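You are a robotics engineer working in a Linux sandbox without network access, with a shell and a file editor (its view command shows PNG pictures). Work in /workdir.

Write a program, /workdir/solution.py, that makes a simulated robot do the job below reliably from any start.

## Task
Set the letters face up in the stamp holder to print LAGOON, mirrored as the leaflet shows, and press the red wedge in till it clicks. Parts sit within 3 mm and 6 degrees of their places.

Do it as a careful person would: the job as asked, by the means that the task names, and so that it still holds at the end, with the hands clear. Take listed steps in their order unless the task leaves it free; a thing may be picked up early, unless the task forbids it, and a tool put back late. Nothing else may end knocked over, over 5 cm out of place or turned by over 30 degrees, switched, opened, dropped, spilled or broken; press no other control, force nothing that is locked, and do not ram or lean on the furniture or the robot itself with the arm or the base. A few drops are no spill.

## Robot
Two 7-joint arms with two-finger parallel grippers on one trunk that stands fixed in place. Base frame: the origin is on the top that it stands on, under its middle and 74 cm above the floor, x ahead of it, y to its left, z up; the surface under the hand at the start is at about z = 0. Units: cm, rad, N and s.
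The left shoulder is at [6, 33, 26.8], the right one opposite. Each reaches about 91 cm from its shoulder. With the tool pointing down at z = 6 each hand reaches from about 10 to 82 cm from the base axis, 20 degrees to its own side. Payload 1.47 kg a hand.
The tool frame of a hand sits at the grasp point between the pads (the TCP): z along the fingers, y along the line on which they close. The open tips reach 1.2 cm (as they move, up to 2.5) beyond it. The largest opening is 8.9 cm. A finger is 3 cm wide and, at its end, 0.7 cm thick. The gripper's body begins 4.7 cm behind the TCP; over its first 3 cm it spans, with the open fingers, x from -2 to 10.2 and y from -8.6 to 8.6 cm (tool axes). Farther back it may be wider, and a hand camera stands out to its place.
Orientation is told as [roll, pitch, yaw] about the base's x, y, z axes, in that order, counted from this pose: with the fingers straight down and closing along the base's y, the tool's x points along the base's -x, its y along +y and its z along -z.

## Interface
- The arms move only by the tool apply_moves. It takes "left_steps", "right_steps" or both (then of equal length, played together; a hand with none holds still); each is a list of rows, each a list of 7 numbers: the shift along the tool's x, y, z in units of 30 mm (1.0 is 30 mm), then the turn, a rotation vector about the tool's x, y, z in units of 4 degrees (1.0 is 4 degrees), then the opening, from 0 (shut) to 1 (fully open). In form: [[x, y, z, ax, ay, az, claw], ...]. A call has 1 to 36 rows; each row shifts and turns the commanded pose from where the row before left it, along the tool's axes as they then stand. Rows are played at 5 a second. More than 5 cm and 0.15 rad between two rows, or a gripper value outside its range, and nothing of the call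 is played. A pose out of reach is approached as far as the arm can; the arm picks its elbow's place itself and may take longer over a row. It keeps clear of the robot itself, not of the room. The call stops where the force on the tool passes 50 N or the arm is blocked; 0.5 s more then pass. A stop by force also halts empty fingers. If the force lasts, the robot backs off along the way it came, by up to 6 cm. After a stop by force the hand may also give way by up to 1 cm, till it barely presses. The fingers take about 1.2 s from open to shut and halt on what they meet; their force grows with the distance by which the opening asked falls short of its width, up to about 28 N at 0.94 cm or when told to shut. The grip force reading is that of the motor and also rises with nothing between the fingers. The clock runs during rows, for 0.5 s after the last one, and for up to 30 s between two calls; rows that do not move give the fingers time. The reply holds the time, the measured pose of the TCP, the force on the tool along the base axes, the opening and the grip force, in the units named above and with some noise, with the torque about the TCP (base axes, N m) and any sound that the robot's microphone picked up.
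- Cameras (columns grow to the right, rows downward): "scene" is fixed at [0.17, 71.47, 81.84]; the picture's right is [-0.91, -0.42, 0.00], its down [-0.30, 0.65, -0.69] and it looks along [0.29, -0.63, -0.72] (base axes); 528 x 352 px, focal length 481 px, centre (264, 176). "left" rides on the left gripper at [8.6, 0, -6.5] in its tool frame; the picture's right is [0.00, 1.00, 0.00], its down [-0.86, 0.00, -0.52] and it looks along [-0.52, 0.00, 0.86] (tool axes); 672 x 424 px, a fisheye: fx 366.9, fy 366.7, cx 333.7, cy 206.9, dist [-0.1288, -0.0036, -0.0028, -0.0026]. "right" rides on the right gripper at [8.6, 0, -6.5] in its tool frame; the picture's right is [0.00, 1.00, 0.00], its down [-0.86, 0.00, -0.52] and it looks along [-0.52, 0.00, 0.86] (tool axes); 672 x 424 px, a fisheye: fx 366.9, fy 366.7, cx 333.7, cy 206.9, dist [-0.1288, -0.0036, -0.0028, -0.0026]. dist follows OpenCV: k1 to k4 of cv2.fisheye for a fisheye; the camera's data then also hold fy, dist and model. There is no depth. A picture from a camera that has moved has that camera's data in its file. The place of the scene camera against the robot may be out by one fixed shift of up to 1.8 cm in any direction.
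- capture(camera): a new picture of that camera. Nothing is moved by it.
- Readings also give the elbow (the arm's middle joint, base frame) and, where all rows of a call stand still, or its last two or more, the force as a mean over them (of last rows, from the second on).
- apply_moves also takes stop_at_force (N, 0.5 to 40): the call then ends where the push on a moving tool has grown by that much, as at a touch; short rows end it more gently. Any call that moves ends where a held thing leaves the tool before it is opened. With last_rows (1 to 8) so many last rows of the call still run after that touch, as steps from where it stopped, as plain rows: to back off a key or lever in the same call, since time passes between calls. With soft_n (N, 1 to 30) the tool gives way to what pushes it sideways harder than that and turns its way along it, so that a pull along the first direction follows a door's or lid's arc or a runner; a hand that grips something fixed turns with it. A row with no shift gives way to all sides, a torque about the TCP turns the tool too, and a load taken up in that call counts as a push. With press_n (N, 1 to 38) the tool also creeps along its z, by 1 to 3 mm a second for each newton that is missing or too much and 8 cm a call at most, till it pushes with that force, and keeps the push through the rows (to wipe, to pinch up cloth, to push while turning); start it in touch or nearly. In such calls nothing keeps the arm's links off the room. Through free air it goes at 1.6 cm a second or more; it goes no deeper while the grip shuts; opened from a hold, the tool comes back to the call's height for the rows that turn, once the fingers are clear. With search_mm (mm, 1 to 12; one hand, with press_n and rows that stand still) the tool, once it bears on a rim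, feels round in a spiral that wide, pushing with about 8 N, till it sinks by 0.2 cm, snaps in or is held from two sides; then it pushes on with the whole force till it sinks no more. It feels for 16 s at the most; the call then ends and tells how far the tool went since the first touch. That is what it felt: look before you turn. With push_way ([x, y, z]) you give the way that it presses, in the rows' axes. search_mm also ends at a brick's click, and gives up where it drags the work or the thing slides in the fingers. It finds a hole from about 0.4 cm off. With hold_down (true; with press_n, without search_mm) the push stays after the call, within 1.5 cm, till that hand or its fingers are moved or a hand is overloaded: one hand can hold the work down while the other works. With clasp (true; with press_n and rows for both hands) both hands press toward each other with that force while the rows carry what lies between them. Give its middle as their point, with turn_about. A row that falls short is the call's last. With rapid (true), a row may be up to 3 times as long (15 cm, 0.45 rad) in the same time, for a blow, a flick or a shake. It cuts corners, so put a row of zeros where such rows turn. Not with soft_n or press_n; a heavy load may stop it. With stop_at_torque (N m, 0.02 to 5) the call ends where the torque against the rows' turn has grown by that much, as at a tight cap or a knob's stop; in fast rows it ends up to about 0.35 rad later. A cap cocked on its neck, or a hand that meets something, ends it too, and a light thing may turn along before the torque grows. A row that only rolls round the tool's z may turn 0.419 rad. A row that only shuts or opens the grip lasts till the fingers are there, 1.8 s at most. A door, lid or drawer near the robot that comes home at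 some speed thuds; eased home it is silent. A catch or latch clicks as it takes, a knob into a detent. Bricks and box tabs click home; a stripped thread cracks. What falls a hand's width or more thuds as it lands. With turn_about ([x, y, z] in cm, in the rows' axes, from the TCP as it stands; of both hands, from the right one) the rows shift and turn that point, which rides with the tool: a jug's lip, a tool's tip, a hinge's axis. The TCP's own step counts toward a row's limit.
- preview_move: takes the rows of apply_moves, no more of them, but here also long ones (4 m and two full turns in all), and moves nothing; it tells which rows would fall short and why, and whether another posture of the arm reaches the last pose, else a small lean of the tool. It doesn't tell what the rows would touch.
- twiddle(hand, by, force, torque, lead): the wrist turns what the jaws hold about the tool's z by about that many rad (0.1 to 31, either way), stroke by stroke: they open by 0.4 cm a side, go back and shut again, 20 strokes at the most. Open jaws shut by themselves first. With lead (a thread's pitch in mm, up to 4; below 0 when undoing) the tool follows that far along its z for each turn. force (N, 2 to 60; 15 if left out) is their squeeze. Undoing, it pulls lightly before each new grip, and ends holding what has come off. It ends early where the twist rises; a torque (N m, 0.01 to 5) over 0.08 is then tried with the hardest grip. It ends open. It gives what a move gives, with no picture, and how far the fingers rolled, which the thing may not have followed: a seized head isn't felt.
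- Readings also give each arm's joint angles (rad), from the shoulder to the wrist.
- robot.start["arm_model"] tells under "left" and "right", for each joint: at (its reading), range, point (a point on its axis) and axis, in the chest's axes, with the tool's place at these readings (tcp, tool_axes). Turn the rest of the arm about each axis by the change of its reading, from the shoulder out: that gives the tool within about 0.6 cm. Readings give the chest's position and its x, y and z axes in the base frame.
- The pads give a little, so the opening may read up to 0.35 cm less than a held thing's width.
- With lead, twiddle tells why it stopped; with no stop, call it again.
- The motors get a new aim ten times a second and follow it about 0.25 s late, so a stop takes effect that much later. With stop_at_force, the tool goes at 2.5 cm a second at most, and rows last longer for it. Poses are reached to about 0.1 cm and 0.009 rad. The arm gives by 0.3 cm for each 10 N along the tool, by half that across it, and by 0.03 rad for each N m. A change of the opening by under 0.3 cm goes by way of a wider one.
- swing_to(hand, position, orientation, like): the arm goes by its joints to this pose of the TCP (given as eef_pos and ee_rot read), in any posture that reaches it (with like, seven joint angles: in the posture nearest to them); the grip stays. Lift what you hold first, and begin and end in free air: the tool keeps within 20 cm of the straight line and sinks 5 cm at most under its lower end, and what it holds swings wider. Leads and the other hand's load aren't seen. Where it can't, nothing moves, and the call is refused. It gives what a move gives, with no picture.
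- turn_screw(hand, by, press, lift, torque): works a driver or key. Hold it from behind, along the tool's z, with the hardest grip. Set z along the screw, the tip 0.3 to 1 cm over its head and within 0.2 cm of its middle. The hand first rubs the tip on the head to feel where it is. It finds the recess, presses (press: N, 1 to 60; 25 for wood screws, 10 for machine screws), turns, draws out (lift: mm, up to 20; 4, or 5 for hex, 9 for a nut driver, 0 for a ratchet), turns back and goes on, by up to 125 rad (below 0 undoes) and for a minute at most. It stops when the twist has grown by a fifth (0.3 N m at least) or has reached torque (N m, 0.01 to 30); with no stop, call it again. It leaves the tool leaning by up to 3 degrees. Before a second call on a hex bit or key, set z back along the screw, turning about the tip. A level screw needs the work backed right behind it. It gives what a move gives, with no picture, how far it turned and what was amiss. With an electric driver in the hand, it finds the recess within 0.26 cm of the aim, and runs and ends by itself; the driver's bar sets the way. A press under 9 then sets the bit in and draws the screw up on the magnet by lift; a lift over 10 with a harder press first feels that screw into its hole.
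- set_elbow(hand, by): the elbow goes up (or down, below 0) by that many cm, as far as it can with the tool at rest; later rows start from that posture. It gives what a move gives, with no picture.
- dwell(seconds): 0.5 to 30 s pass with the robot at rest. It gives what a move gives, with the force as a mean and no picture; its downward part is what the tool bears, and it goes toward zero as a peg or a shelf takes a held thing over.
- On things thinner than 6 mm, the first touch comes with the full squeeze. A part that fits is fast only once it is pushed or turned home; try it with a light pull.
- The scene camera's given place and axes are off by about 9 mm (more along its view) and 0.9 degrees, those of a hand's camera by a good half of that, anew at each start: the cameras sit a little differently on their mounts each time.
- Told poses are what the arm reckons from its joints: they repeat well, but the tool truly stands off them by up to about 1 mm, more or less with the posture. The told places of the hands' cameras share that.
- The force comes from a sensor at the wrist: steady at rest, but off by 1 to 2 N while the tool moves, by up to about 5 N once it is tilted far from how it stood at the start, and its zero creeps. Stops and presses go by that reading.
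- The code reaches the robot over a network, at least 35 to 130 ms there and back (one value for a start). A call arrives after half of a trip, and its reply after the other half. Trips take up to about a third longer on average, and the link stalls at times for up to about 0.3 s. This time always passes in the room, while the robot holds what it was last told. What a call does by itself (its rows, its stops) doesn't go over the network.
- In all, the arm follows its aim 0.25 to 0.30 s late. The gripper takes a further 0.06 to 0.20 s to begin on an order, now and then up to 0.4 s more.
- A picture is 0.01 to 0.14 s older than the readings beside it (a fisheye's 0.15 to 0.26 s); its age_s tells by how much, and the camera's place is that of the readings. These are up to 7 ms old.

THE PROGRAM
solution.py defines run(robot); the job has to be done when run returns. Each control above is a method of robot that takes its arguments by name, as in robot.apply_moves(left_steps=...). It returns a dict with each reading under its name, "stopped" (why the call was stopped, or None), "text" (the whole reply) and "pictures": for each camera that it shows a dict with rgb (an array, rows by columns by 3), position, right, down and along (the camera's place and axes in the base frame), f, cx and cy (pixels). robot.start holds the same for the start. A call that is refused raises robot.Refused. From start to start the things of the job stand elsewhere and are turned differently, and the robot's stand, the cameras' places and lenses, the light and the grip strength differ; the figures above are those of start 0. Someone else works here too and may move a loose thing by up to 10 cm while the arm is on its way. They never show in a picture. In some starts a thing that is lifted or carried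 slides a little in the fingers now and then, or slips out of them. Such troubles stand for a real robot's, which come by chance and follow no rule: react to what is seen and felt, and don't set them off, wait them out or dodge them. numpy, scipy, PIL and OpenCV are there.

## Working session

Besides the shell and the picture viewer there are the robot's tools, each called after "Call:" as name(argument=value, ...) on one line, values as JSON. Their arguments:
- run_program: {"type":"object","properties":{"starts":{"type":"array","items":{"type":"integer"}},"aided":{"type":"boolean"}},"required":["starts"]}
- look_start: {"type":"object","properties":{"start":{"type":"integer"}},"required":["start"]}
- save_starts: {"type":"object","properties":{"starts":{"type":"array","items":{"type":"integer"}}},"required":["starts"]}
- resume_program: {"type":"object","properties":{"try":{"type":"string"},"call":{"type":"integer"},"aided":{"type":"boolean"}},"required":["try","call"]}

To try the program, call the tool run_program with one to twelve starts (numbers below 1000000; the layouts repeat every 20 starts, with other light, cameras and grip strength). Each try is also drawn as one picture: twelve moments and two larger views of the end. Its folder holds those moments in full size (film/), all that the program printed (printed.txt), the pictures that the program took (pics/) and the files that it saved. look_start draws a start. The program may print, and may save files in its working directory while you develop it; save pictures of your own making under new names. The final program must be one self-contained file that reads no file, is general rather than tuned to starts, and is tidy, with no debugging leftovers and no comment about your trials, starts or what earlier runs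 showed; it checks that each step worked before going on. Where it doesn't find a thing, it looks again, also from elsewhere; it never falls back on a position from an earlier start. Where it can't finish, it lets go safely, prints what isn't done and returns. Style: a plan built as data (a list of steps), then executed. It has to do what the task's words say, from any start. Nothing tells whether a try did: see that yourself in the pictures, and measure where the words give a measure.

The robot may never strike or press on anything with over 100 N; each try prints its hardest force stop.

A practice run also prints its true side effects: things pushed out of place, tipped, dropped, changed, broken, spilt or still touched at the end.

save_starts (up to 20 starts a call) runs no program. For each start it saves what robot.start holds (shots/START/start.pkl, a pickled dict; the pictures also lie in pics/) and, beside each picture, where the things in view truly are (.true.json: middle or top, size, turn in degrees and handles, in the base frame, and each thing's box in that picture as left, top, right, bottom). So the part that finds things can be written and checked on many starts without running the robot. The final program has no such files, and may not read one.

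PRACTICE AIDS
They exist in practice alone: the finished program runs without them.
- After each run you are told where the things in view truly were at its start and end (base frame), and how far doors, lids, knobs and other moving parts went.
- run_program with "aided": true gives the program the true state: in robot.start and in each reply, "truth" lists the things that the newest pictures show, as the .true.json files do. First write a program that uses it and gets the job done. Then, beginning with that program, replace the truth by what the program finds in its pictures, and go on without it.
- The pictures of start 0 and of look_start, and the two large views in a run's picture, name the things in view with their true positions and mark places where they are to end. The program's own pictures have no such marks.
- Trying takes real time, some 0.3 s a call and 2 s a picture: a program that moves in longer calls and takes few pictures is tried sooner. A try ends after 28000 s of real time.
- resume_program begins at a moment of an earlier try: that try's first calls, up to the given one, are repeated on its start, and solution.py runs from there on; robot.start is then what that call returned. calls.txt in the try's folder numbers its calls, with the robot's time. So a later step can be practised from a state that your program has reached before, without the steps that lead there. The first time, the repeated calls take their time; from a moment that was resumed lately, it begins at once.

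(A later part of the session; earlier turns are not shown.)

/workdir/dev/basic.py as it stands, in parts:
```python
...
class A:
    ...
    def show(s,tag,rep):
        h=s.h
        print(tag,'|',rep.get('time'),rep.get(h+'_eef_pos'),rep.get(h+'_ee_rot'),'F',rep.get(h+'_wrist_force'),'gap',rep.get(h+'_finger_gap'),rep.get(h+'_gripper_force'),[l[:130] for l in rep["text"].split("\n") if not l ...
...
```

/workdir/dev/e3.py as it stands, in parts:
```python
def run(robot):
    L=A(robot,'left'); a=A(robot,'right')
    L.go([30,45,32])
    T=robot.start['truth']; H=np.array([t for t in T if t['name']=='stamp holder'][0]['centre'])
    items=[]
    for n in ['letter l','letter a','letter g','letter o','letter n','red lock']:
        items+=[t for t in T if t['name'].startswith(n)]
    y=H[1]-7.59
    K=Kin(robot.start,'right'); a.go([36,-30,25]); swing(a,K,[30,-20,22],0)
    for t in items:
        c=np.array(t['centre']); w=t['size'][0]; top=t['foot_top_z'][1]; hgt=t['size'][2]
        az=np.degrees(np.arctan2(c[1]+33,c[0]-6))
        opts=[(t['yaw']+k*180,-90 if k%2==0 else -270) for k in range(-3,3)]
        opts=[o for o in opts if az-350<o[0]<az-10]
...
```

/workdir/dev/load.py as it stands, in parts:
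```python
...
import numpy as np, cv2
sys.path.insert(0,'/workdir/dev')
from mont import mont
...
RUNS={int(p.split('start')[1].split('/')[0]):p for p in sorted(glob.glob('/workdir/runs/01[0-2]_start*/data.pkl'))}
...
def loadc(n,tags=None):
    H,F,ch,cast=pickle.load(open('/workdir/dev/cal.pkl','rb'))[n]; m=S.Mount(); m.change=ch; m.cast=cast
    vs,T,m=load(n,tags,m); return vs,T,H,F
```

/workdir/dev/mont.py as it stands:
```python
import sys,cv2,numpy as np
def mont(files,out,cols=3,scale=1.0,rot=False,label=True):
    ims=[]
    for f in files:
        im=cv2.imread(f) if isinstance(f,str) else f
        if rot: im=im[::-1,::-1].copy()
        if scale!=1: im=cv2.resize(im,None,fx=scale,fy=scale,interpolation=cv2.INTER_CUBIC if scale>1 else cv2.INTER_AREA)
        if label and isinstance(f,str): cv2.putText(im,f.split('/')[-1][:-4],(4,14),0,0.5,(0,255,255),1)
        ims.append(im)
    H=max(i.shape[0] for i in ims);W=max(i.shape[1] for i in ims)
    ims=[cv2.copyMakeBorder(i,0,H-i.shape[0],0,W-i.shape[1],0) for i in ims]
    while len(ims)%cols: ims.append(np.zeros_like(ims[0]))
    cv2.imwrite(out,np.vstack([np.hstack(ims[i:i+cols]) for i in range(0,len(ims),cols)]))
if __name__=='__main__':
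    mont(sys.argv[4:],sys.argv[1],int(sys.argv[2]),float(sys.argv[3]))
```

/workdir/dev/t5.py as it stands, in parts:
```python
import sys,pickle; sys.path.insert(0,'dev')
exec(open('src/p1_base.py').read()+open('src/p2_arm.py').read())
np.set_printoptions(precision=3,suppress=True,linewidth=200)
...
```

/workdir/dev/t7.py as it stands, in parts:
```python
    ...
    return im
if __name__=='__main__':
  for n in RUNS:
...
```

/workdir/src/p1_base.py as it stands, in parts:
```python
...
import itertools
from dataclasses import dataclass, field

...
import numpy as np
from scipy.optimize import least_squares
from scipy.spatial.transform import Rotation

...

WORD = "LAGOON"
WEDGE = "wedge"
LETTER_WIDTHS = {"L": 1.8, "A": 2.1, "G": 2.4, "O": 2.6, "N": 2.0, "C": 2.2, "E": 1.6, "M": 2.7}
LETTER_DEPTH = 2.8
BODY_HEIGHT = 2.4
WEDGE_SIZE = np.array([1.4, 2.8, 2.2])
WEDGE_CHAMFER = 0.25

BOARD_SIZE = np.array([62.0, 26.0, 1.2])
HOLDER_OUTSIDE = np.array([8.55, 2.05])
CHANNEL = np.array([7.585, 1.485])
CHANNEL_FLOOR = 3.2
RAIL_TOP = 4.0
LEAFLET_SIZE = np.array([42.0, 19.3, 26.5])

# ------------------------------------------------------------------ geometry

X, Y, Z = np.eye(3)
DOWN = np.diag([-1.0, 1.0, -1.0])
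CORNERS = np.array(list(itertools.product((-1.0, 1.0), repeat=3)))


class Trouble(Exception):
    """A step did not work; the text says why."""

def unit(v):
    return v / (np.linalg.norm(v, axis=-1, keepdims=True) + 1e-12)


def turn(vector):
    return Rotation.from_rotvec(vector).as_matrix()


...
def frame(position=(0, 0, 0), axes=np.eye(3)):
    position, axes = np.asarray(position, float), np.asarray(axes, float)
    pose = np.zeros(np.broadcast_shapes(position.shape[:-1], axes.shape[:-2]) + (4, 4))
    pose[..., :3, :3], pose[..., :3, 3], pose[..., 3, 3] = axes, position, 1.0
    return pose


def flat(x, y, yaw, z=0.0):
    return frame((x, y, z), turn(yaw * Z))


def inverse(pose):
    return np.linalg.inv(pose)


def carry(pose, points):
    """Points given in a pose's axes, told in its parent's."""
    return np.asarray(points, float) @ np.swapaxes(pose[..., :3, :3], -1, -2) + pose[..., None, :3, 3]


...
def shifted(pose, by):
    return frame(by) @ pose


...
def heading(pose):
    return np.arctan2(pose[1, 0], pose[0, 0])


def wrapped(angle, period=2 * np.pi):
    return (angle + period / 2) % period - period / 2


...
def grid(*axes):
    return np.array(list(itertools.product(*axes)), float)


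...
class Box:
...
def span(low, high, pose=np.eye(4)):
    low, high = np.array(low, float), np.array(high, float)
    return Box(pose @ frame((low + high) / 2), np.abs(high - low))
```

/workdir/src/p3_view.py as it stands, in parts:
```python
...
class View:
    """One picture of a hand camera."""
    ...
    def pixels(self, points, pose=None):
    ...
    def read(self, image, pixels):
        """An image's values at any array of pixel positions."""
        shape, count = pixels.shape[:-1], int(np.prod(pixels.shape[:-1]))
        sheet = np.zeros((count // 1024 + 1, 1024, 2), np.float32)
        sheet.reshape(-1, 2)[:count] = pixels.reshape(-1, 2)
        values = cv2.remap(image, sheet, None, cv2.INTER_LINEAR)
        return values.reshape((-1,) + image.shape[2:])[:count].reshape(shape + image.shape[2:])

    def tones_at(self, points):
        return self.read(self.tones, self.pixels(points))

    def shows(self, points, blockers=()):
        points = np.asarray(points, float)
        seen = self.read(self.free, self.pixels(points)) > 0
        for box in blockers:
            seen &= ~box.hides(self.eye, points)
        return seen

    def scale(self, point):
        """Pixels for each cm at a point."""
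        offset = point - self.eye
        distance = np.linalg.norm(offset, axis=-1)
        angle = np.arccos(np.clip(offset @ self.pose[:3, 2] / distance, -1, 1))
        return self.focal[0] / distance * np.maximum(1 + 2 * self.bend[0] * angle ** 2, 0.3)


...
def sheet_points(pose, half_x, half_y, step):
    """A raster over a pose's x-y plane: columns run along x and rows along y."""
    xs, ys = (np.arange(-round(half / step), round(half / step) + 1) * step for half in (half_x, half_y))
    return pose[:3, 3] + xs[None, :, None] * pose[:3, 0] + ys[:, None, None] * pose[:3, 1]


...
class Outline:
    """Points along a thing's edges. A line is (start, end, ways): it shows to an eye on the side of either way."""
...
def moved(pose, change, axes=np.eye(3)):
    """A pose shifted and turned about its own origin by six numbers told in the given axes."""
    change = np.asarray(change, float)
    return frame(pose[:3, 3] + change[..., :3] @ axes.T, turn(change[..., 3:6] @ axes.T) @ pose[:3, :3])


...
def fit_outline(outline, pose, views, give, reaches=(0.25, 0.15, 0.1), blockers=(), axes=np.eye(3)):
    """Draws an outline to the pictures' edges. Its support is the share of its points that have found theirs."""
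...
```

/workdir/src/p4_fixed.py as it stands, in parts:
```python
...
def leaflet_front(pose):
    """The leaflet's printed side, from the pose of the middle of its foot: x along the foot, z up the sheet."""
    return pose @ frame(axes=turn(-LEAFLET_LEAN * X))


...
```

View /workdir/m.png

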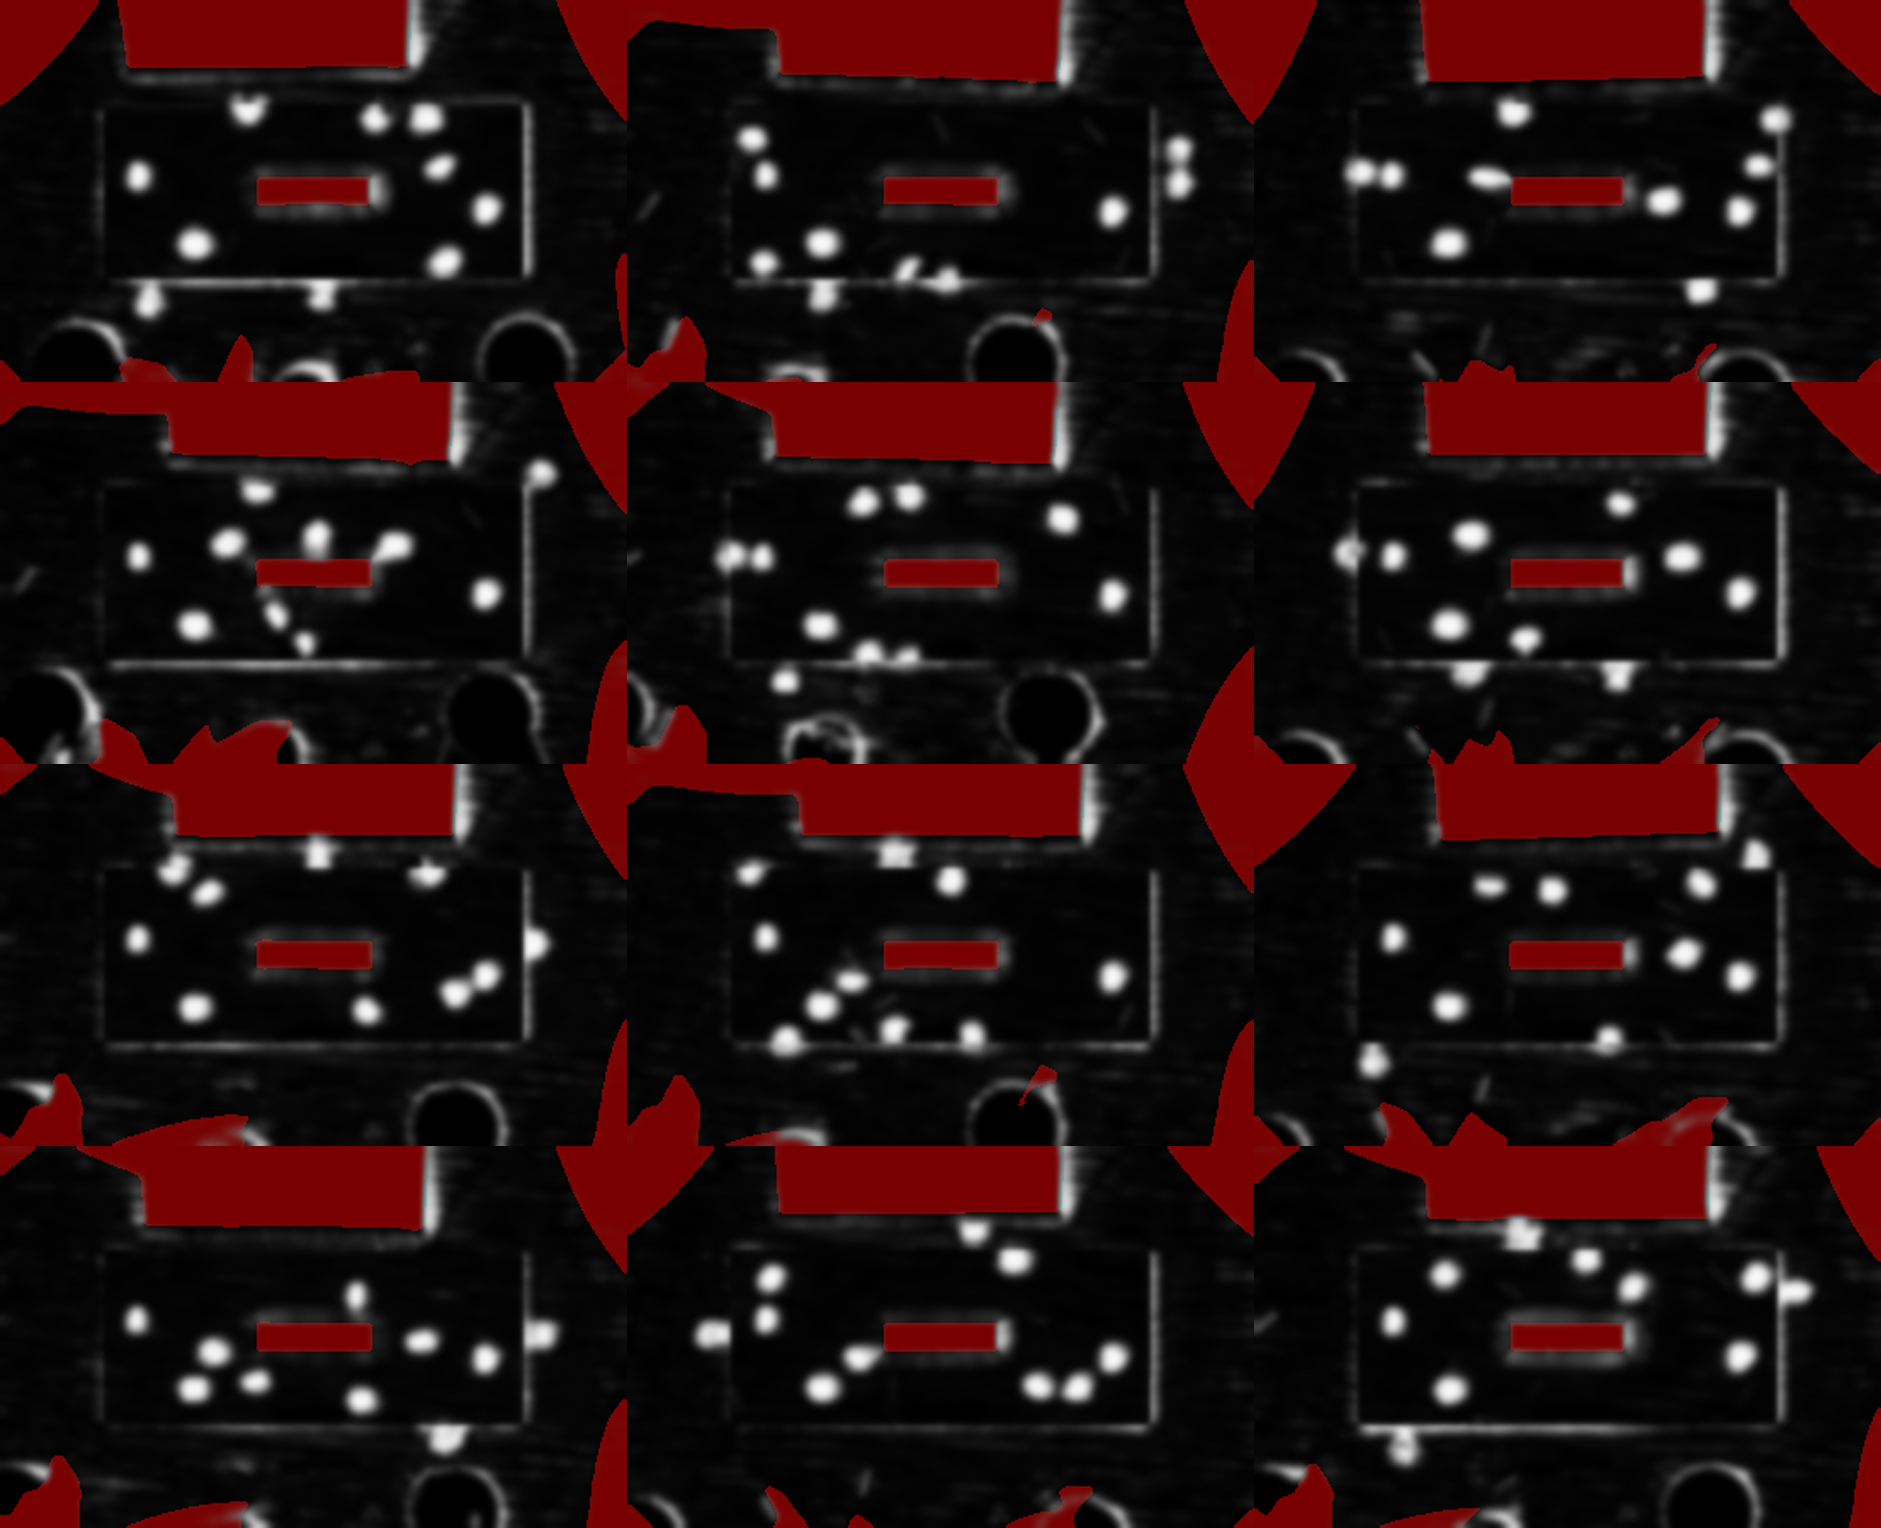

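```bash
cd /workdir && python3 - <<'E'
s=open('src/p1_base.py').read()
a=s.index('WORD = '); b=s.index('BOARD_SIZE =')
s=s[:a]+'''WORD = "LAGOON"
WEDGE = "wedge"
LETTER_WIDTHS = {"L": 1.8, "A": 2.1, "G": 2.4, "O": 2.6, "N": 2.0, "C": 2.2, "E": 1.6, "M": 2.7}
LETTER_DEPTH = 2.8
LETTER_HEIGHT = 2.4
WEDGE_SIZE = (1.4, 2.8, 2.2)
STROKE_WIDTH = 0.25


def arc(first, last, count):
    return [(np.cos(angle), np.sin(angle)) for angle in np.radians(np.linspace(first, last, count))]


# The strokes as they stand on the faces, mirrored, in a square from -1 to 1.
STROKES = {"L": [[(0.8, 1), (0.8, -1), (-1, -1)]],
           "A": [[(-1, -1), (0, 1), (1, -1)], [(-0.68, -0.36), (0.68, -0.36)]],
           "G": [arc(133, -172, 17) + [(-0.1, -0.14)]],
           "O": [arc(0, 360, 21)],
           "N": [[(-1, 1), (-1, -1), (1, 1), (1, -1)]],
           "C": [arc(133, -133, 15)],
           "E": [[(-1, 1), (0.87, 1), (0.87, -1), (-1, -1)], [(0.87, 0), (-0.7, 0)]],
           "M": [[(-1, -1), (-1, 1), (0, -0.42), (1, 1), (1, -1)]]}

'''+s[b:]
s=s.replace("from scipy.optimize import least_squares\n","from numpy.lib.stride_tricks import sliding_window_view\nfrom scipy.sparse import csr_matrix\n")
open('src/p1_base.py','w').write(s)
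E
cat > src/p5_pieces.py <<'E'

# ------------------------------------------------------------------ the pieces

def block_edges(size, chamfer=0.0):
    """The edges of a block about its middle, with a chamfer round its foot."""
    half, edges = np.array(size) / 2, []
    rim = half * [1, 1, 0]
    for sign, (out, along) in itertools.product((-1, 1), ((X, Y), (Y, X))):
        out, run = sign * out, along * (half @ along - 0.15)
        slope = out - Z if chamfer else -Z
        levels = [(rim * out + half * Z, [out, Z]), (rim * out + (chamfer - half) * Z, [out, slope])]
        if chamfer:
            levels[1:] = [(levels[1][0], [out + Z, -out - Z]), ((rim - chamfer) * out - half * Z, [slope, -Z])]
        edges += [(middle - run, middle + run, ways) for middle, ways in levels]
    for x, y in itertools.product((-1, 1), repeat=2):
        corner = rim * [x, y, 0]
        edges.append((corner + (half - 0.15) * Z, corner + (0.15 + chamfer - half) * Z, [x * X, y * Y]))
    return edges


class Shape:
    """What one kind of piece looks like."""

    def __init__(self, kind):
        self.kind = kind
        if kind == WEDGE:
            self.size = np.array(WEDGE_SIZE)
            self.outline = Outline(block_edges(self.size, 0.25), step=0.22)
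            return
        self.size = np.array([LETTER_WIDTHS[kind], LETTER_DEPTH, LETTER_HEIGHT])
        self.face = (LETTER_HEIGHT / 2 + 0.04) * Z
        paths = [np.c_[np.array(path) * [self.size[0] / 2 - 0.36, 1.01], np.zeros(len(path))] + self.face
                 for path in STROKES[kind]]
        self.strokes = [(a, b, [Z]) for path in paths for a, b in zip(path, path[1:])]
        self.outline = Outline(block_edges(self.size, 0.15), self.strokes, step=0.25)

    @lru_cache
    def pattern(self, step, margin):
        """The face as View.print shows it, with a margin round it."""
        points = sheet_points(frame(self.face), *(self.size[:2] / 2 + margin), step)
        ink = np.min([np.linalg.norm(points - a - np.clip((points - a) @ (b - a) / ((b - a) @ (b - a)), 0, 1)[..., None] * (b - a),
                                     axis=-1) for a, b, _ in self.strokes], 0)
        plate = np.clip(0.5 + (self.size[:2] / 2 - 0.02 - np.abs(points[..., :2])).min(-1) / 0.15, 0, 1)
        return np.float32(plate - 1.3 * np.clip(0.5 + (STROKE_WIDTH / 2 + 0.02 - ink) / 0.15, 0, 1))


SHAPES = {kind: Shape(kind) for kind in [*LETTER_WIDTHS, WEDGE]}
CUBE_TURNS = Rotation.create_group("O").as_matrix()


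@dataclass(eq=False)
class Piece:
    """A piece and its pose. Unless it is sure, its kind and its face's side are a guess."""
    kind: str
    pose: np.ndarray
    sure: bool = True

    @property
    def size(self):
        return SHAPES[self.kind].size

    @property
    def centre(self):
        return self.pose[:3, 3]

    @property
    def box(self):
        return Box(self.pose, self.size)

    @property
    def upright(self):
        return self.pose[2, 2] > np.cos(np.radians(6))


def pinkness(tone):
    return tone[..., 1] - 0.75 * tone[..., 2]


def masked_blur(image, mask, sigma):
    def blur(layers):
        small = cv2.resize(np.float32(layers), None, fx=0.25, fy=0.25, interpolation=cv2.INTER_AREA)
        return cv2.resize(cv2.GaussianBlur(small, (0, 0), sigma / 4), mask.shape[::-1])
    return blur(image * mask[..., None]) / (blur(mask)[..., None] + 1e-4)


def odd_places(views, holder, screens, step=0.25):
    """Places where something of a piece's size differs from the board and the table, the most marked first."""
    level = BOARD_SIZE[2]
    local, sheet = (sheet_points(shifted(pose, level * Z), 50, 30, step) for pose in (np.eye(4), holder))
    outside = (np.abs(local[..., :2]) - BOARD_SIZE[:2] / 2).max(-1)
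    on_board, board = outside < 0, Box(shifted(holder, level / 2 * Z), BOARD_SIZE)
    total = weight = 0
    for view in views:
        tone, height = view.tones_at(sheet), view.eye[2]
        below = view.eye + (sheet - view.eye) * height / (height - level)
        seen = view.shows(sheet, screens) & np.where(on_board, outside < -0.25, board.distance(below) > 0.3) & (np.abs(outside) > 0.25)
        warm = (tone[..., 1] + tone[..., 2] > 0.2) & (tone[..., 0] > 3.3)
        odd = np.zeros(seen.shape, np.float32)
        for _ in range(2):
            grounds = [masked_blur(tone, seen & warm & side & (odd < 0.7), 2.5 / step) for side in (on_board, ~on_board)]
            change = tone - np.where(on_board[..., None], *grounds)
            change = np.maximum(change / [0.25, 0.09, 0.22], change * [-1, 0, 0])
            odd = np.float32(np.minimum(np.linalg.norm(change, axis=-1), 1) * warm)
        lifted = np.where(on_board[..., None], view.eye + (sheet - view.eye) * (height - level) / (height - level - 1.4), sheet)
        cells = (carry(inverse(holder), lifted)[..., :2] - local[0, 0, :2]) / step
        trust = view.read(np.float32(seen), cells) * np.maximum(view.scale(sheet) * unit(view.eye - sheet)[..., 2] - 4, 0) ** 2
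        total, weight = total + trust * view.read(odd, cells) ** 2, weight + trust
    total, weight = (cv2.GaussianBlur(np.float32(layer), (0, 0), 0.6 / step) for layer in (total, weight))
    marks = cv2.GaussianBlur(total / (weight + 2), (0, 0), 0.5 / step)
    peaks = (marks == cv2.dilate(marks, np.ones((11, 11), np.uint8))) & (marks > 0.3)
    order = np.argsort(-marks[peaks])
    return list(zip(sheet[peaks][order] * [1, 1, 0] + 1.9 * Z, marks[peaks][order]))


def best_views(views, point, count, way=Z, blockers=()):
    """The pictures that show a patch at a point, facing that way, at the largest size."""
    patch = point + 1.2 * CORNERS
    worth = [view.scale(point) * (unit(view.eye - point) @ way) * view.shows(patch).all() * view.shows(point[None], blockers)[0]
             for view in views]
    return [views[i] for i in np.argsort(worth)[::-1][:count] if worth[i] > 2.5]


def is_red(views, point):
    return np.mean([np.mean(view.tones_at(point + grid(*[(-0.6, 0, 0.6)] * 3))[:, 1] > 0.55) for view in views]) > 0.35


def likeness(kind, pose, views, blockers=()):
    """How well the face of a letter at this pose shows that letter: 1 at best, 0 where it doesn't show."""
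    shape, step, scores, weights = SHAPES[kind], 0.08, [0.0], [4.0]
    face = pose @ frame(shape.face)
    pattern = shape.pattern(step, -0.08)
    points = sheet_points(face, *((np.array(pattern.shape[::-1]) - 1) / 2 + 2) * step, step)
    for view in views:
        size = view.scale(face[:3, 3]) * (unit(view.eye - face[:3, 3]) @ face[:3, 2])
        if size > 2.5 and view.shows(points[::4, ::4], blockers).mean() > 0.8:
            scores.append(cv2.matchTemplate(view.tones_at(points)[..., 0].copy(), pattern, cv2.TM_CCOEFF_NORMED).max())
            weights.append(size ** 3)
    return float(np.average(scores, weights=weights))


def read_upright(views, place, floors, kinds=LETTER_WIDTHS, blockers=()):
    """The letter that stands face up near a place on one of these floors, or None."""
    views, step, found = best_views(views, place, 3, Z, blockers), 0.1, []
    for floor, yaw in itertools.product(floors if views else (), np.radians(np.arange(0, 360, 7.5))):
        sheet = flat(place[0], place[1], yaw, floor + LETTER_HEIGHT + 0.04)
        points = sheet_points(sheet, 3.0, 3.0, step)
        picture = np.float32(np.mean([view.tones_at(points) @ [0.5, 2.5, -1.9] for view in views], 0))
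        for kind in kinds:
            scores = cv2.matchTemplate(picture, SHAPES[kind].pattern(step, 0.3), cv2.TM_CCOEFF_NORMED)
            _, top, _, cell = cv2.minMaxLoc(scores)
            offset = (np.array(cell) - (np.array(scores.shape[::-1]) - 1) / 2) * step
            found.append((top, kind, sheet @ frame(np.r_[offset, 0] - SHAPES[kind].face)))
    top, kind, pose = max(found, key=lambda match: match[0], default=(0, None, None))
    if top < 0.55:
        return None
    pose = fit_outline(SHAPES[kind].outline, pose, views, LEVEL, (0.15, 0.1), blockers).pose
    piece = name_letter(pose, views, blockers)
    return piece if piece.sure and piece.upright else None


def name_letter(pose, views, blockers=()):
    """The letter whose face is at this pose's, turned as it reads best."""
    poses = [pose @ frame(axes=turn(quarter * np.pi / 2 * Z)) for quarter in range(4)]
    score, kind, quarter = max((likeness(kind, pose, views, blockers), kind, quarter)
                               for kind in LETTER_WIDTHS for quarter, pose in enumerate(poses))
    piece = Piece(kind, poses[quarter], score > 0.62)
    piece.score = score
    return piece


def block_turns():
    """Every way in which a block can lie, at steps of about 12 degrees, those on a side among them."""
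    ups = [unit(np.array([np.cos(a) * np.cos(e), np.sin(a) * np.cos(e), np.sin(e)]))
           for e in np.radians(np.linspace(-90, 90, 15)) for a in np.radians(np.linspace(0, 90, 1 + round(7 * np.cos(e))))]
    tips = [Rotation.align_vectors([Z], [up])[0].as_matrix() for up in ups]
    return np.array([turn(yaw * Z) @ tip for tip in tips for yaw in np.radians(np.arange(0, 360, 12))])


BLOCK_TURNS = block_turns()


def search_block(size, views, place, count=5):
    """The poses near a place at which a block's edges, whichever way it lies, best meet the pictures' edges."""
    step, half, reach = 0.14, 19, 16
    outline = Outline(block_edges(size), step=0.45)
    points, along, way, other_way = (part @ BLOCK_TURNS.swapaxes(1, 2)
                                     for part in (outline.points, outline.along, outline.way, outline.other_way))
    offsets, scores = grid(*[np.arange(-n, n + 1) * 0.2 for n in (7, 7, 6)]), 0
    for view in views:
        distance, sight = np.linalg.norm(view.eye - place), unit(view.eye - place)
        side = unit(np.cross(view.pose[:3, 1], sight))
        axes = np.c_[side, np.cross(sight, side), sight]
        fine = sheet_points(frame(place, axes), *[(half + reach) * step] * 2, step / 2)
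        tone = cv2.GaussianBlur(view.tones_at(fine) * np.float32([1, 2.5, 1.5]), (0, 0), 0.6)
        slope = np.gradient(tone, axis=1) + 1j * np.gradient(tone, axis=0)
        slope *= cv2.erode(np.uint8(view.shows(fine)), np.ones((3, 3), np.uint8))[..., None]
        grain = np.sum(slope ** 2, -1) / (cv2.GaussianBlur(np.sum(np.abs(slope) ** 2, -1), (0, 0), 2.0) + 0.02 ** 2)
        grain = np.stack([cv2.GaussianBlur(np.float32(part), (0, 0), 1.3)[::2, ::2] for part in (grain.real, grain.imag)])
        windows = sliding_window_view(grain, (2 * reach + 1,) * 2, (1, 2)).reshape(2 * (2 * half + 1) ** 2, -1)

        def flatten(spots):
            local = spots @ axes
            return local[..., :2] * (distance / (distance - local[..., 2:])) / step

        cells, run = flatten(points), (flatten(points + 0.01 * along) - flatten(points)) @ [100 * step, 100j * step]
        rays = unit(sight * distance - points)
        turns, shown = np.nonzero(np.maximum(np.sum(rays * way, -1), np.sum(rays * other_way, -1)) > 0.1)
        cells, run = np.clip(np.rint(cells[turns, shown]).astype(int) + half, 0, 2 * half) @ [1, 2 * half + 1], run[turns, shown]
        wanted = -run ** 2 / (np.abs(run) + 1e-9)
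        table = csr_matrix((np.float32(np.r_[wanted.real, wanted.imag]), (np.r_[turns, turns], np.r_[cells, cells + len(windows) // 2])),
                           (len(BLOCK_TURNS), len(windows)))
        shifts = np.clip(np.rint(flatten(offsets)).astype(int) + reach, 0, 2 * reach) @ [1, 2 * reach + 1]
        scores = scores + (table @ windows)[:, shifts] - np.float32(0.15 * np.bincount(turns, np.abs(run)))[:, None]
    poses, tops = frame(place + offsets[scores.argmax(1)], BLOCK_TURNS), scores.max(1)
    picked = []
    for pose in poses[np.argsort(-tops)[:60]]:
        if all(np.abs(np.sum(pose[:3, :3] * other[:3, :3], 0)).min() < 0.94 for other in picked):
            picked.append(pose)
    return picked[:count]


def face_evidence(kind, pose, views, blockers):
    """Above 0 where the pictures show pink at this pose's face and its rim, below where they show wood there."""
    half = SHAPES[kind].size / 2
    spots = [((x * half[0], y * half[1], half[2]), Z) for x, y in grid((-0.85, 0, 0.85), (-0.88, 0.88))]
    spots += [(half * (out + Z + run * np.cross(out, Z)) - 0.06 * Z, out) for out in (X, -X, Y, -Y) for run in (-0.5, 0, 0.5)]
    points, ways = np.array(spots).swapaxes(0, 1)
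    points, ways, total = carry(pose, points), ways @ pose[:3, :3].T, 0.0
    for view in views:
        facing = np.maximum(np.sum(unit(view.eye - points) * ways, 1) - 0.15, 0) * view.shows(points, blockers) * (points[:, 2] > 0.4)
        total += facing @ np.clip(pinkness(view.tones_at(points)) - 0.02, -0.1, 0.1)
    return total


def settled(piece, views, floors, blockers):
    """A piece drawn to the pictures' edges, and laid level where it rests on a floor."""
    outline = SHAPES[piece.kind].outline
    fit = fit_outline(outline, piece.pose, views, LOOSE, (0.2, 0.12, 0.1), blockers)
    axis = np.abs(fit.pose[2, :3]).argmax()
    up = fit.pose[:3, axis] * np.sign(fit.pose[2, axis])
    rise = min((floor + piece.size[axis] / 2 - fit.pose[2, 3] for floor in floors), key=abs)
    if up[2] > np.cos(np.radians(7)) and abs(rise) < 0.35:
        fit = fit_outline(outline, moved(fit.pose, np.r_[rise * Z, np.cross(up, Z)]), views, LEVEL, (0.12, 0.1), blockers)
    return Piece(piece.kind, fit.pose, piece.sure), fit.support


def read_block(views, place, floors, blockers=()):
    """The piece near a place, however it lies, from pictures of several sides; None where there is none."""
    sizes = [WEDGE_SIZE] if is_red(views, place) else [(width, LETTER_DEPTH, LETTER_HEIGHT) for width in (1.8, 2.15, 2.5)]
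    fits = []
    for size in sizes:
        outline = Outline(block_edges(size), step=0.25)
        fits += [(fit_outline(outline, pose, views, LOOSE, (0.3, 0.2, 0.1), blockers), size) for pose in search_block(size, views, place)]
    fit, size = max(fits, key=lambda pair: pair[0].support)
    poses = [fit.pose @ frame(axes=axes) for axes in CUBE_TURNS]
    sizes = [np.abs(axes.T @ size) for axes in CUBE_TURNS]
    if size == WEDGE_SIZE:
        options = [Piece(WEDGE, pose) for pose, turned in zip(poses, sizes) if np.allclose(turned, size)]
    else:
        pose = max(poses, key=lambda pose: face_evidence("G", pose, views, blockers))
        options = [name_letter(pose, views, blockers)]
    results = [settled(option, views, floors, blockers) for option in options]
    piece, support = max(results, key=lambda pair: pair[1])
    piece.info = (round(fit.support, 2), size[0], [round(r[1], 2) for r in results], round(getattr(options[0], 'score', 0), 2))
    return piece if support > 0.3 else None

E
sed -i 's/^from dataclasses import dataclass, field/from dataclasses import dataclass\nfrom functools import lru_cache/' src/p1_base.py
cat > dev/t11.py <<'E'
import sys; sys.path.insert(0,'/workdir/dev')
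from load import *
from S import *
def screens(H,F): return [span((-21.5,-.3,-1),(21.5,1,28.5),leaflet_front(F)),span((-21.5,0,0),(21.5,20,3),F),span((-9.6,-3.1,0),(9.6,3.1,2.2),H),span((-8.9,-2.4,0),(8.9,2.4,4.1),H)]
if __name__=='__main__':
  for n in RUNS:
    vs,T,H,F=loadc(n,('over','cal','survey')); t0=time.time()
    scr=screens(H,F); use=[v for v in vs if v.tag!='cal']
    P=[t for t in T if 'block' in t['name'] or 'wedge' in t['name']]; res=[]; fal=[]
    for p,val in odd_places(use,H,scr):
        if min(np.hypot(p[0]-6,abs(p[1])-33)-8,np.hypot(*p[:2])-8)<0: continue
        d=[np.linalg.norm(p[:2]-t['centre'][:2]) for t in P]; t=P[np.argmin(d)]
        red=is_red(best_views(use,p,3) or use,p)
        pc=read_upright(use,p,(0,1.2)) if not red else None
        s='%.2f'%val+(' red' if red else ' --' if pc is None else ' %s %.2f'%(pc.kind,pc.score))
        if min(d)<1.6:
            if pc is not None:
                sym=180 if pc.kind in 'ON' else 360
                s+=' e%.2f %.1f %.0f'%(np.linalg.norm((pc.centre-t['centre'])[:2]),pc.centre[2]-t['centre'][2],wrapped(np.degrees(heading(pc.pose))-t['yaw'],sym))
                if pc.kind!=t['name'][7].upper() or t['tilt']: s+=' WRONG'
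            else: s+=' %s%d d%.1f'%(t['name'][7],t['tilt'],min(d))
            res.append(s)
        else: fal.append(s+str(p[:2].round()))
    print(n,len(res),len(P),' | '.join(res),'\n   FALSE',' '.join(fal),'t%.1f'%(time.time()-t0))
E
python3 dev/t11.py
```

```text
1 10 10 0.92 O 0.83 e0.17 -0.0 -0 | 0.92 M 0.90 e0.39 0.0 2 | 0.87 G 0.89 e0.37 0.0 -1 | 0.86 C 0.92 e0.27 0.0 1 | 0.85 A 0.94 e0.23 -0.0 -1 | 0.84 L 0.96 e0.18 -0.0 -2 | 0.83 -- o90 d0.3 | 0.79 red k0 d0.3 | 0.76 E 0.93 e0.30 0.0 -1 | 0.75 N 0.91 e0.34 -0.0 -1 
   FALSE 0.35 --[ 53. -17.] t3.3
11 10 10 0.91 M 0.92 e0.18 0.0 1 | 0.85 C 0.95 e0.21 0.0 0 | 0.84 G 0.95 e0.25 0.0 -1 | 0.83 -- n90 d0.4 | 0.83 -- o90 d0.4 | 0.81 O 0.93 e0.22 0.0 -1 | 0.78 A 0.93 e0.22 0.0 -0 | 0.77 L 0.95 e0.19 -0.0 1 | 0.73 red k0 d0.6 | 0.73 E 0.92 e0.21 0.0 -2 
   FALSE  t3.1
13 10 10 0.92 M 0.93 e0.13 0.0 1 | 0.91 O 0.94 e0.14 0.0 1 | 0.90 red k90 d0.1 | 0.89 O 0.93 e0.18 -0.0 -0 | 0.86 C 0.94 e0.14 0.0 1 | 0.83 A 0.92 e0.18 0.0 -1 | 0.82 N 0.93 e0.15 0.0 1 | 0.81 L 0.96 e0.09 0.0 -0 | 0.79 G 0.94 e0.08 0.0 -0 | 0.74 E 0.96 e0.09 0.0 1 
   FALSE  t3.1
14 10 10 0.92 M 0.91 e0.24 0.0 0 | 0.91 O 0.95 e0.17 -0.0 -0 | 0.89 G 0.95 e0.20 0.0 2 | 0.87 O 0.95 e0.17 0.0 0 | 0.86 C 0.95 e0.17 0.0 0 | 0.82 N 0.89 e0.19 0.0 1 | 0.80 -- a90 d0.6 | 0.76 red k0 d0.2 | 0.73 E 0.93 e0.20 0.0 0 | 0.71 L 0.96 e0.15 -0.0 0 
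   FALSE 0.42 --[ 1. 26.] 0.34 --[-3. 30.] 0.34 --[-3. 28.] t3.5
17 10 10 0.92 M 0.84 e0.17 0.0 0 | 0.91 G 0.94 e0.03 -0.0 1 | 0.88 A 0.92 e0.10 0.0 -0 | 0.88 O 0.94 e0.05 0.0 -0 | 0.88 red k90 d0.3 | 0.86 C 0.93 e0.14 0.0 0 | 0.85 N 0.89 e0.19 0.0 0 | 0.80 O 0.94 e0.22 -0.0 0 | 0.73 E 0.93 e0.20 -0.0 -0 | 0.72 L 0.91 e0.19 0.0 -1 
   FALSE 0.49 --[ 2. 26.] t3.2
18 10 10 0.92 M 0.93 e0.15 0.0 1 | 0.91 O 0.95 e0.13 0.0 1 | 0.91 O 0.96 e0.12 0.0 0 | 0.87 C 0.92 e0.16 0.0 1 | 0.85 -- n90 d0.4 | 0.84 A 0.93 e0.38 -1.2 1 | 0.82 L 0.91 e0.15 0.0 -1 | 0.80 red k0 d0.1 | 0.77 -- g33 d0.7 | 0.75 E 0.95 e0.08 0.0 1 
   FALSE 0.39 --[ 56. -28.] 0.38 --[ 62. -29.] 0.32 --[ 59. -28.] t3.5
19 10 10 0.89 M 0.93 e0.23 0.0 0 | 0.88 -- o90 d0.4 | 0.87 red k0 d0.1 | 0.86 -- n0 d0.2 | 0.85 A 0.93 e0.16 0.0 -1 | 0.85 C 0.93 e0.15 0.0 1 | 0.84 G 0.85 e0.24 0.0 1 | 0.84 O 0.94 e0.68 -1.2 0 | 0.84 L 0.96 e0.24 0.0 0 | 0.74 E 0.92 e0.22 -0.0 -1 
   FALSE  t2.7
3 10 10 0.91 M 0.91 e0.07 0.0 1 | 0.91 O 0.93 e0.03 0.0 -1 | 0.86 A 0.91 e0.15 0.0 -2 | 0.85 C 0.94 e0.16 0.0 -0 | 0.85 -- o71 d0.5 | 0.83 G 0.92 e0.12 0.0 1 | 0.78 N 0.89 e0.22 0.0 -1 | 0.77 L 0.94 e0.10 0.0 -1 | 0.76 red k0 d0.1 | 0.73 E 0.91 e0.10 0.0 0 
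   FALSE  t2.8
5 10 10 0.90 O 0.94 e0.12 0.0 2 | 0.90 M 0.90 e0.17 0.0 -0 | 0.87 O 0.95 e0.14 -0.0 -1 | 0.86 C 0.94 e0.12 0.0 -0 | 0.83 N 0.88 e0.10 0.0 -1 | 0.81 A 0.93 e0.08 0.0 1 | 0.80 G 0.95 e0.22 0.0 0 | 0.80 -- l90 d0.3 | 0.73 E 0.94 e0.17 0.0 0 | 0.73 red k0 d0.1 
   FALSE  t2.9
6 10 10 0.91 O 0.96 e0.16 0.0 -1 | 0.91 M 0.95 e0.11 0.0 -1 | 0.88 G 0.94 e0.13 0.0 1 | 0.86 -- o32 d0.1 | 0.86 N 0.93 e0.14 0.0 -0 | 0.86 C 0.95 e0.15 -0.0 0 | 0.84 -- a90 d0.3 | 0.81 L 0.94 e0.15 0.0 -1 | 0.80 red k0 d0.2 | 0.75 E 0.93 e0.15 0.0 -1 
   FALSE  t2.9
7 10 10 0.92 O 0.90 e0.20 0.0 2 | 0.91 M 0.91 e0.19 0.0 -0 | 0.88 A 0.92 e0.15 0.0 0 | 0.87 red k90 d0.2 | 0.87 C 0.93 e0.14 0.0 0 | 0.86 O 0.95 e0.20 0.0 1 | 0.86 -- n0 d0.3 | 0.82 L 0.92 e0.14 -0.0 0 | 0.81 -- g90 d0.3 | 0.75 E 0.95 e0.25 0.0 0 
   FALSE  t2.8
8 10 10 0.89 -- m0 d0.4 | 0.89 O 0.94 e0.29 -0.0 1 | 0.87 N 0.86 e0.27 -0.0 1 | 0.87 -- o90 d0.3 | 0.87 C 0.94 e0.23 0.0 1 | 0.86 A 0.91 e0.21 0.0 2 | 0.83 L 0.92 e0.25 0.0 2 | 0.80 red k0 d0.1 | 0.79 -- g90 d0.7 | 0.75 -- e0 d0.4 
   FALSE  t2.7
```

```bash
cd /workdir && python3 - <<'E'
import sys; sys.path.insert(0,'/workdir/dev')
from t11 import *
ims=[]
for n,name in ((19,'letter n'),(7,'letter n'),(8,'letter m'),(8,'letter e')):
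    vs,T,H,F=loadc(n,('over','survey')); t=th(T,name)[0]; p=np.array([*t['centre'][:2],1.9])
    B=best_views(vs,p,3)
    pts=sheet_points(flat(p[0],p[1],np.radians(t['yaw']),3.64),3,3,.025)
    for v in B: ims.append(bgr(v.read(v.rgb,v.pixels(pts))))
    ims+= [np.zeros_like(ims[0])]*(3-len(B))
    pic=np.mean([v.tones_at(pts)@[.5,2.5,-1.9] for v in B],0); ims.append(np.repeat(np.clip((pic-pic.mean())*150+128,0,255).astype(np.uint8)[...,None],3,2))
    for fl in ((1.2,),(0,)):
        r=read_upright(vs,p,fl); print(n,name,fl,r and (r.kind,r.score))
mont(ims,'m.png',4,1)
E
```

```text
19 letter n (1.2,) ('N', 0.9088740797390253)
19 letter n (0,) None
7 letter n (1.2,) ('N', 0.8457918571960613)
7 letter n (0,) None
8 letter m (1.2,) ('M', 0.9175741411641145)
8 letter m (0,) None
8 letter e (1.2,) ('E', 0.9281075617879697)
8 letter e (0,) None
```

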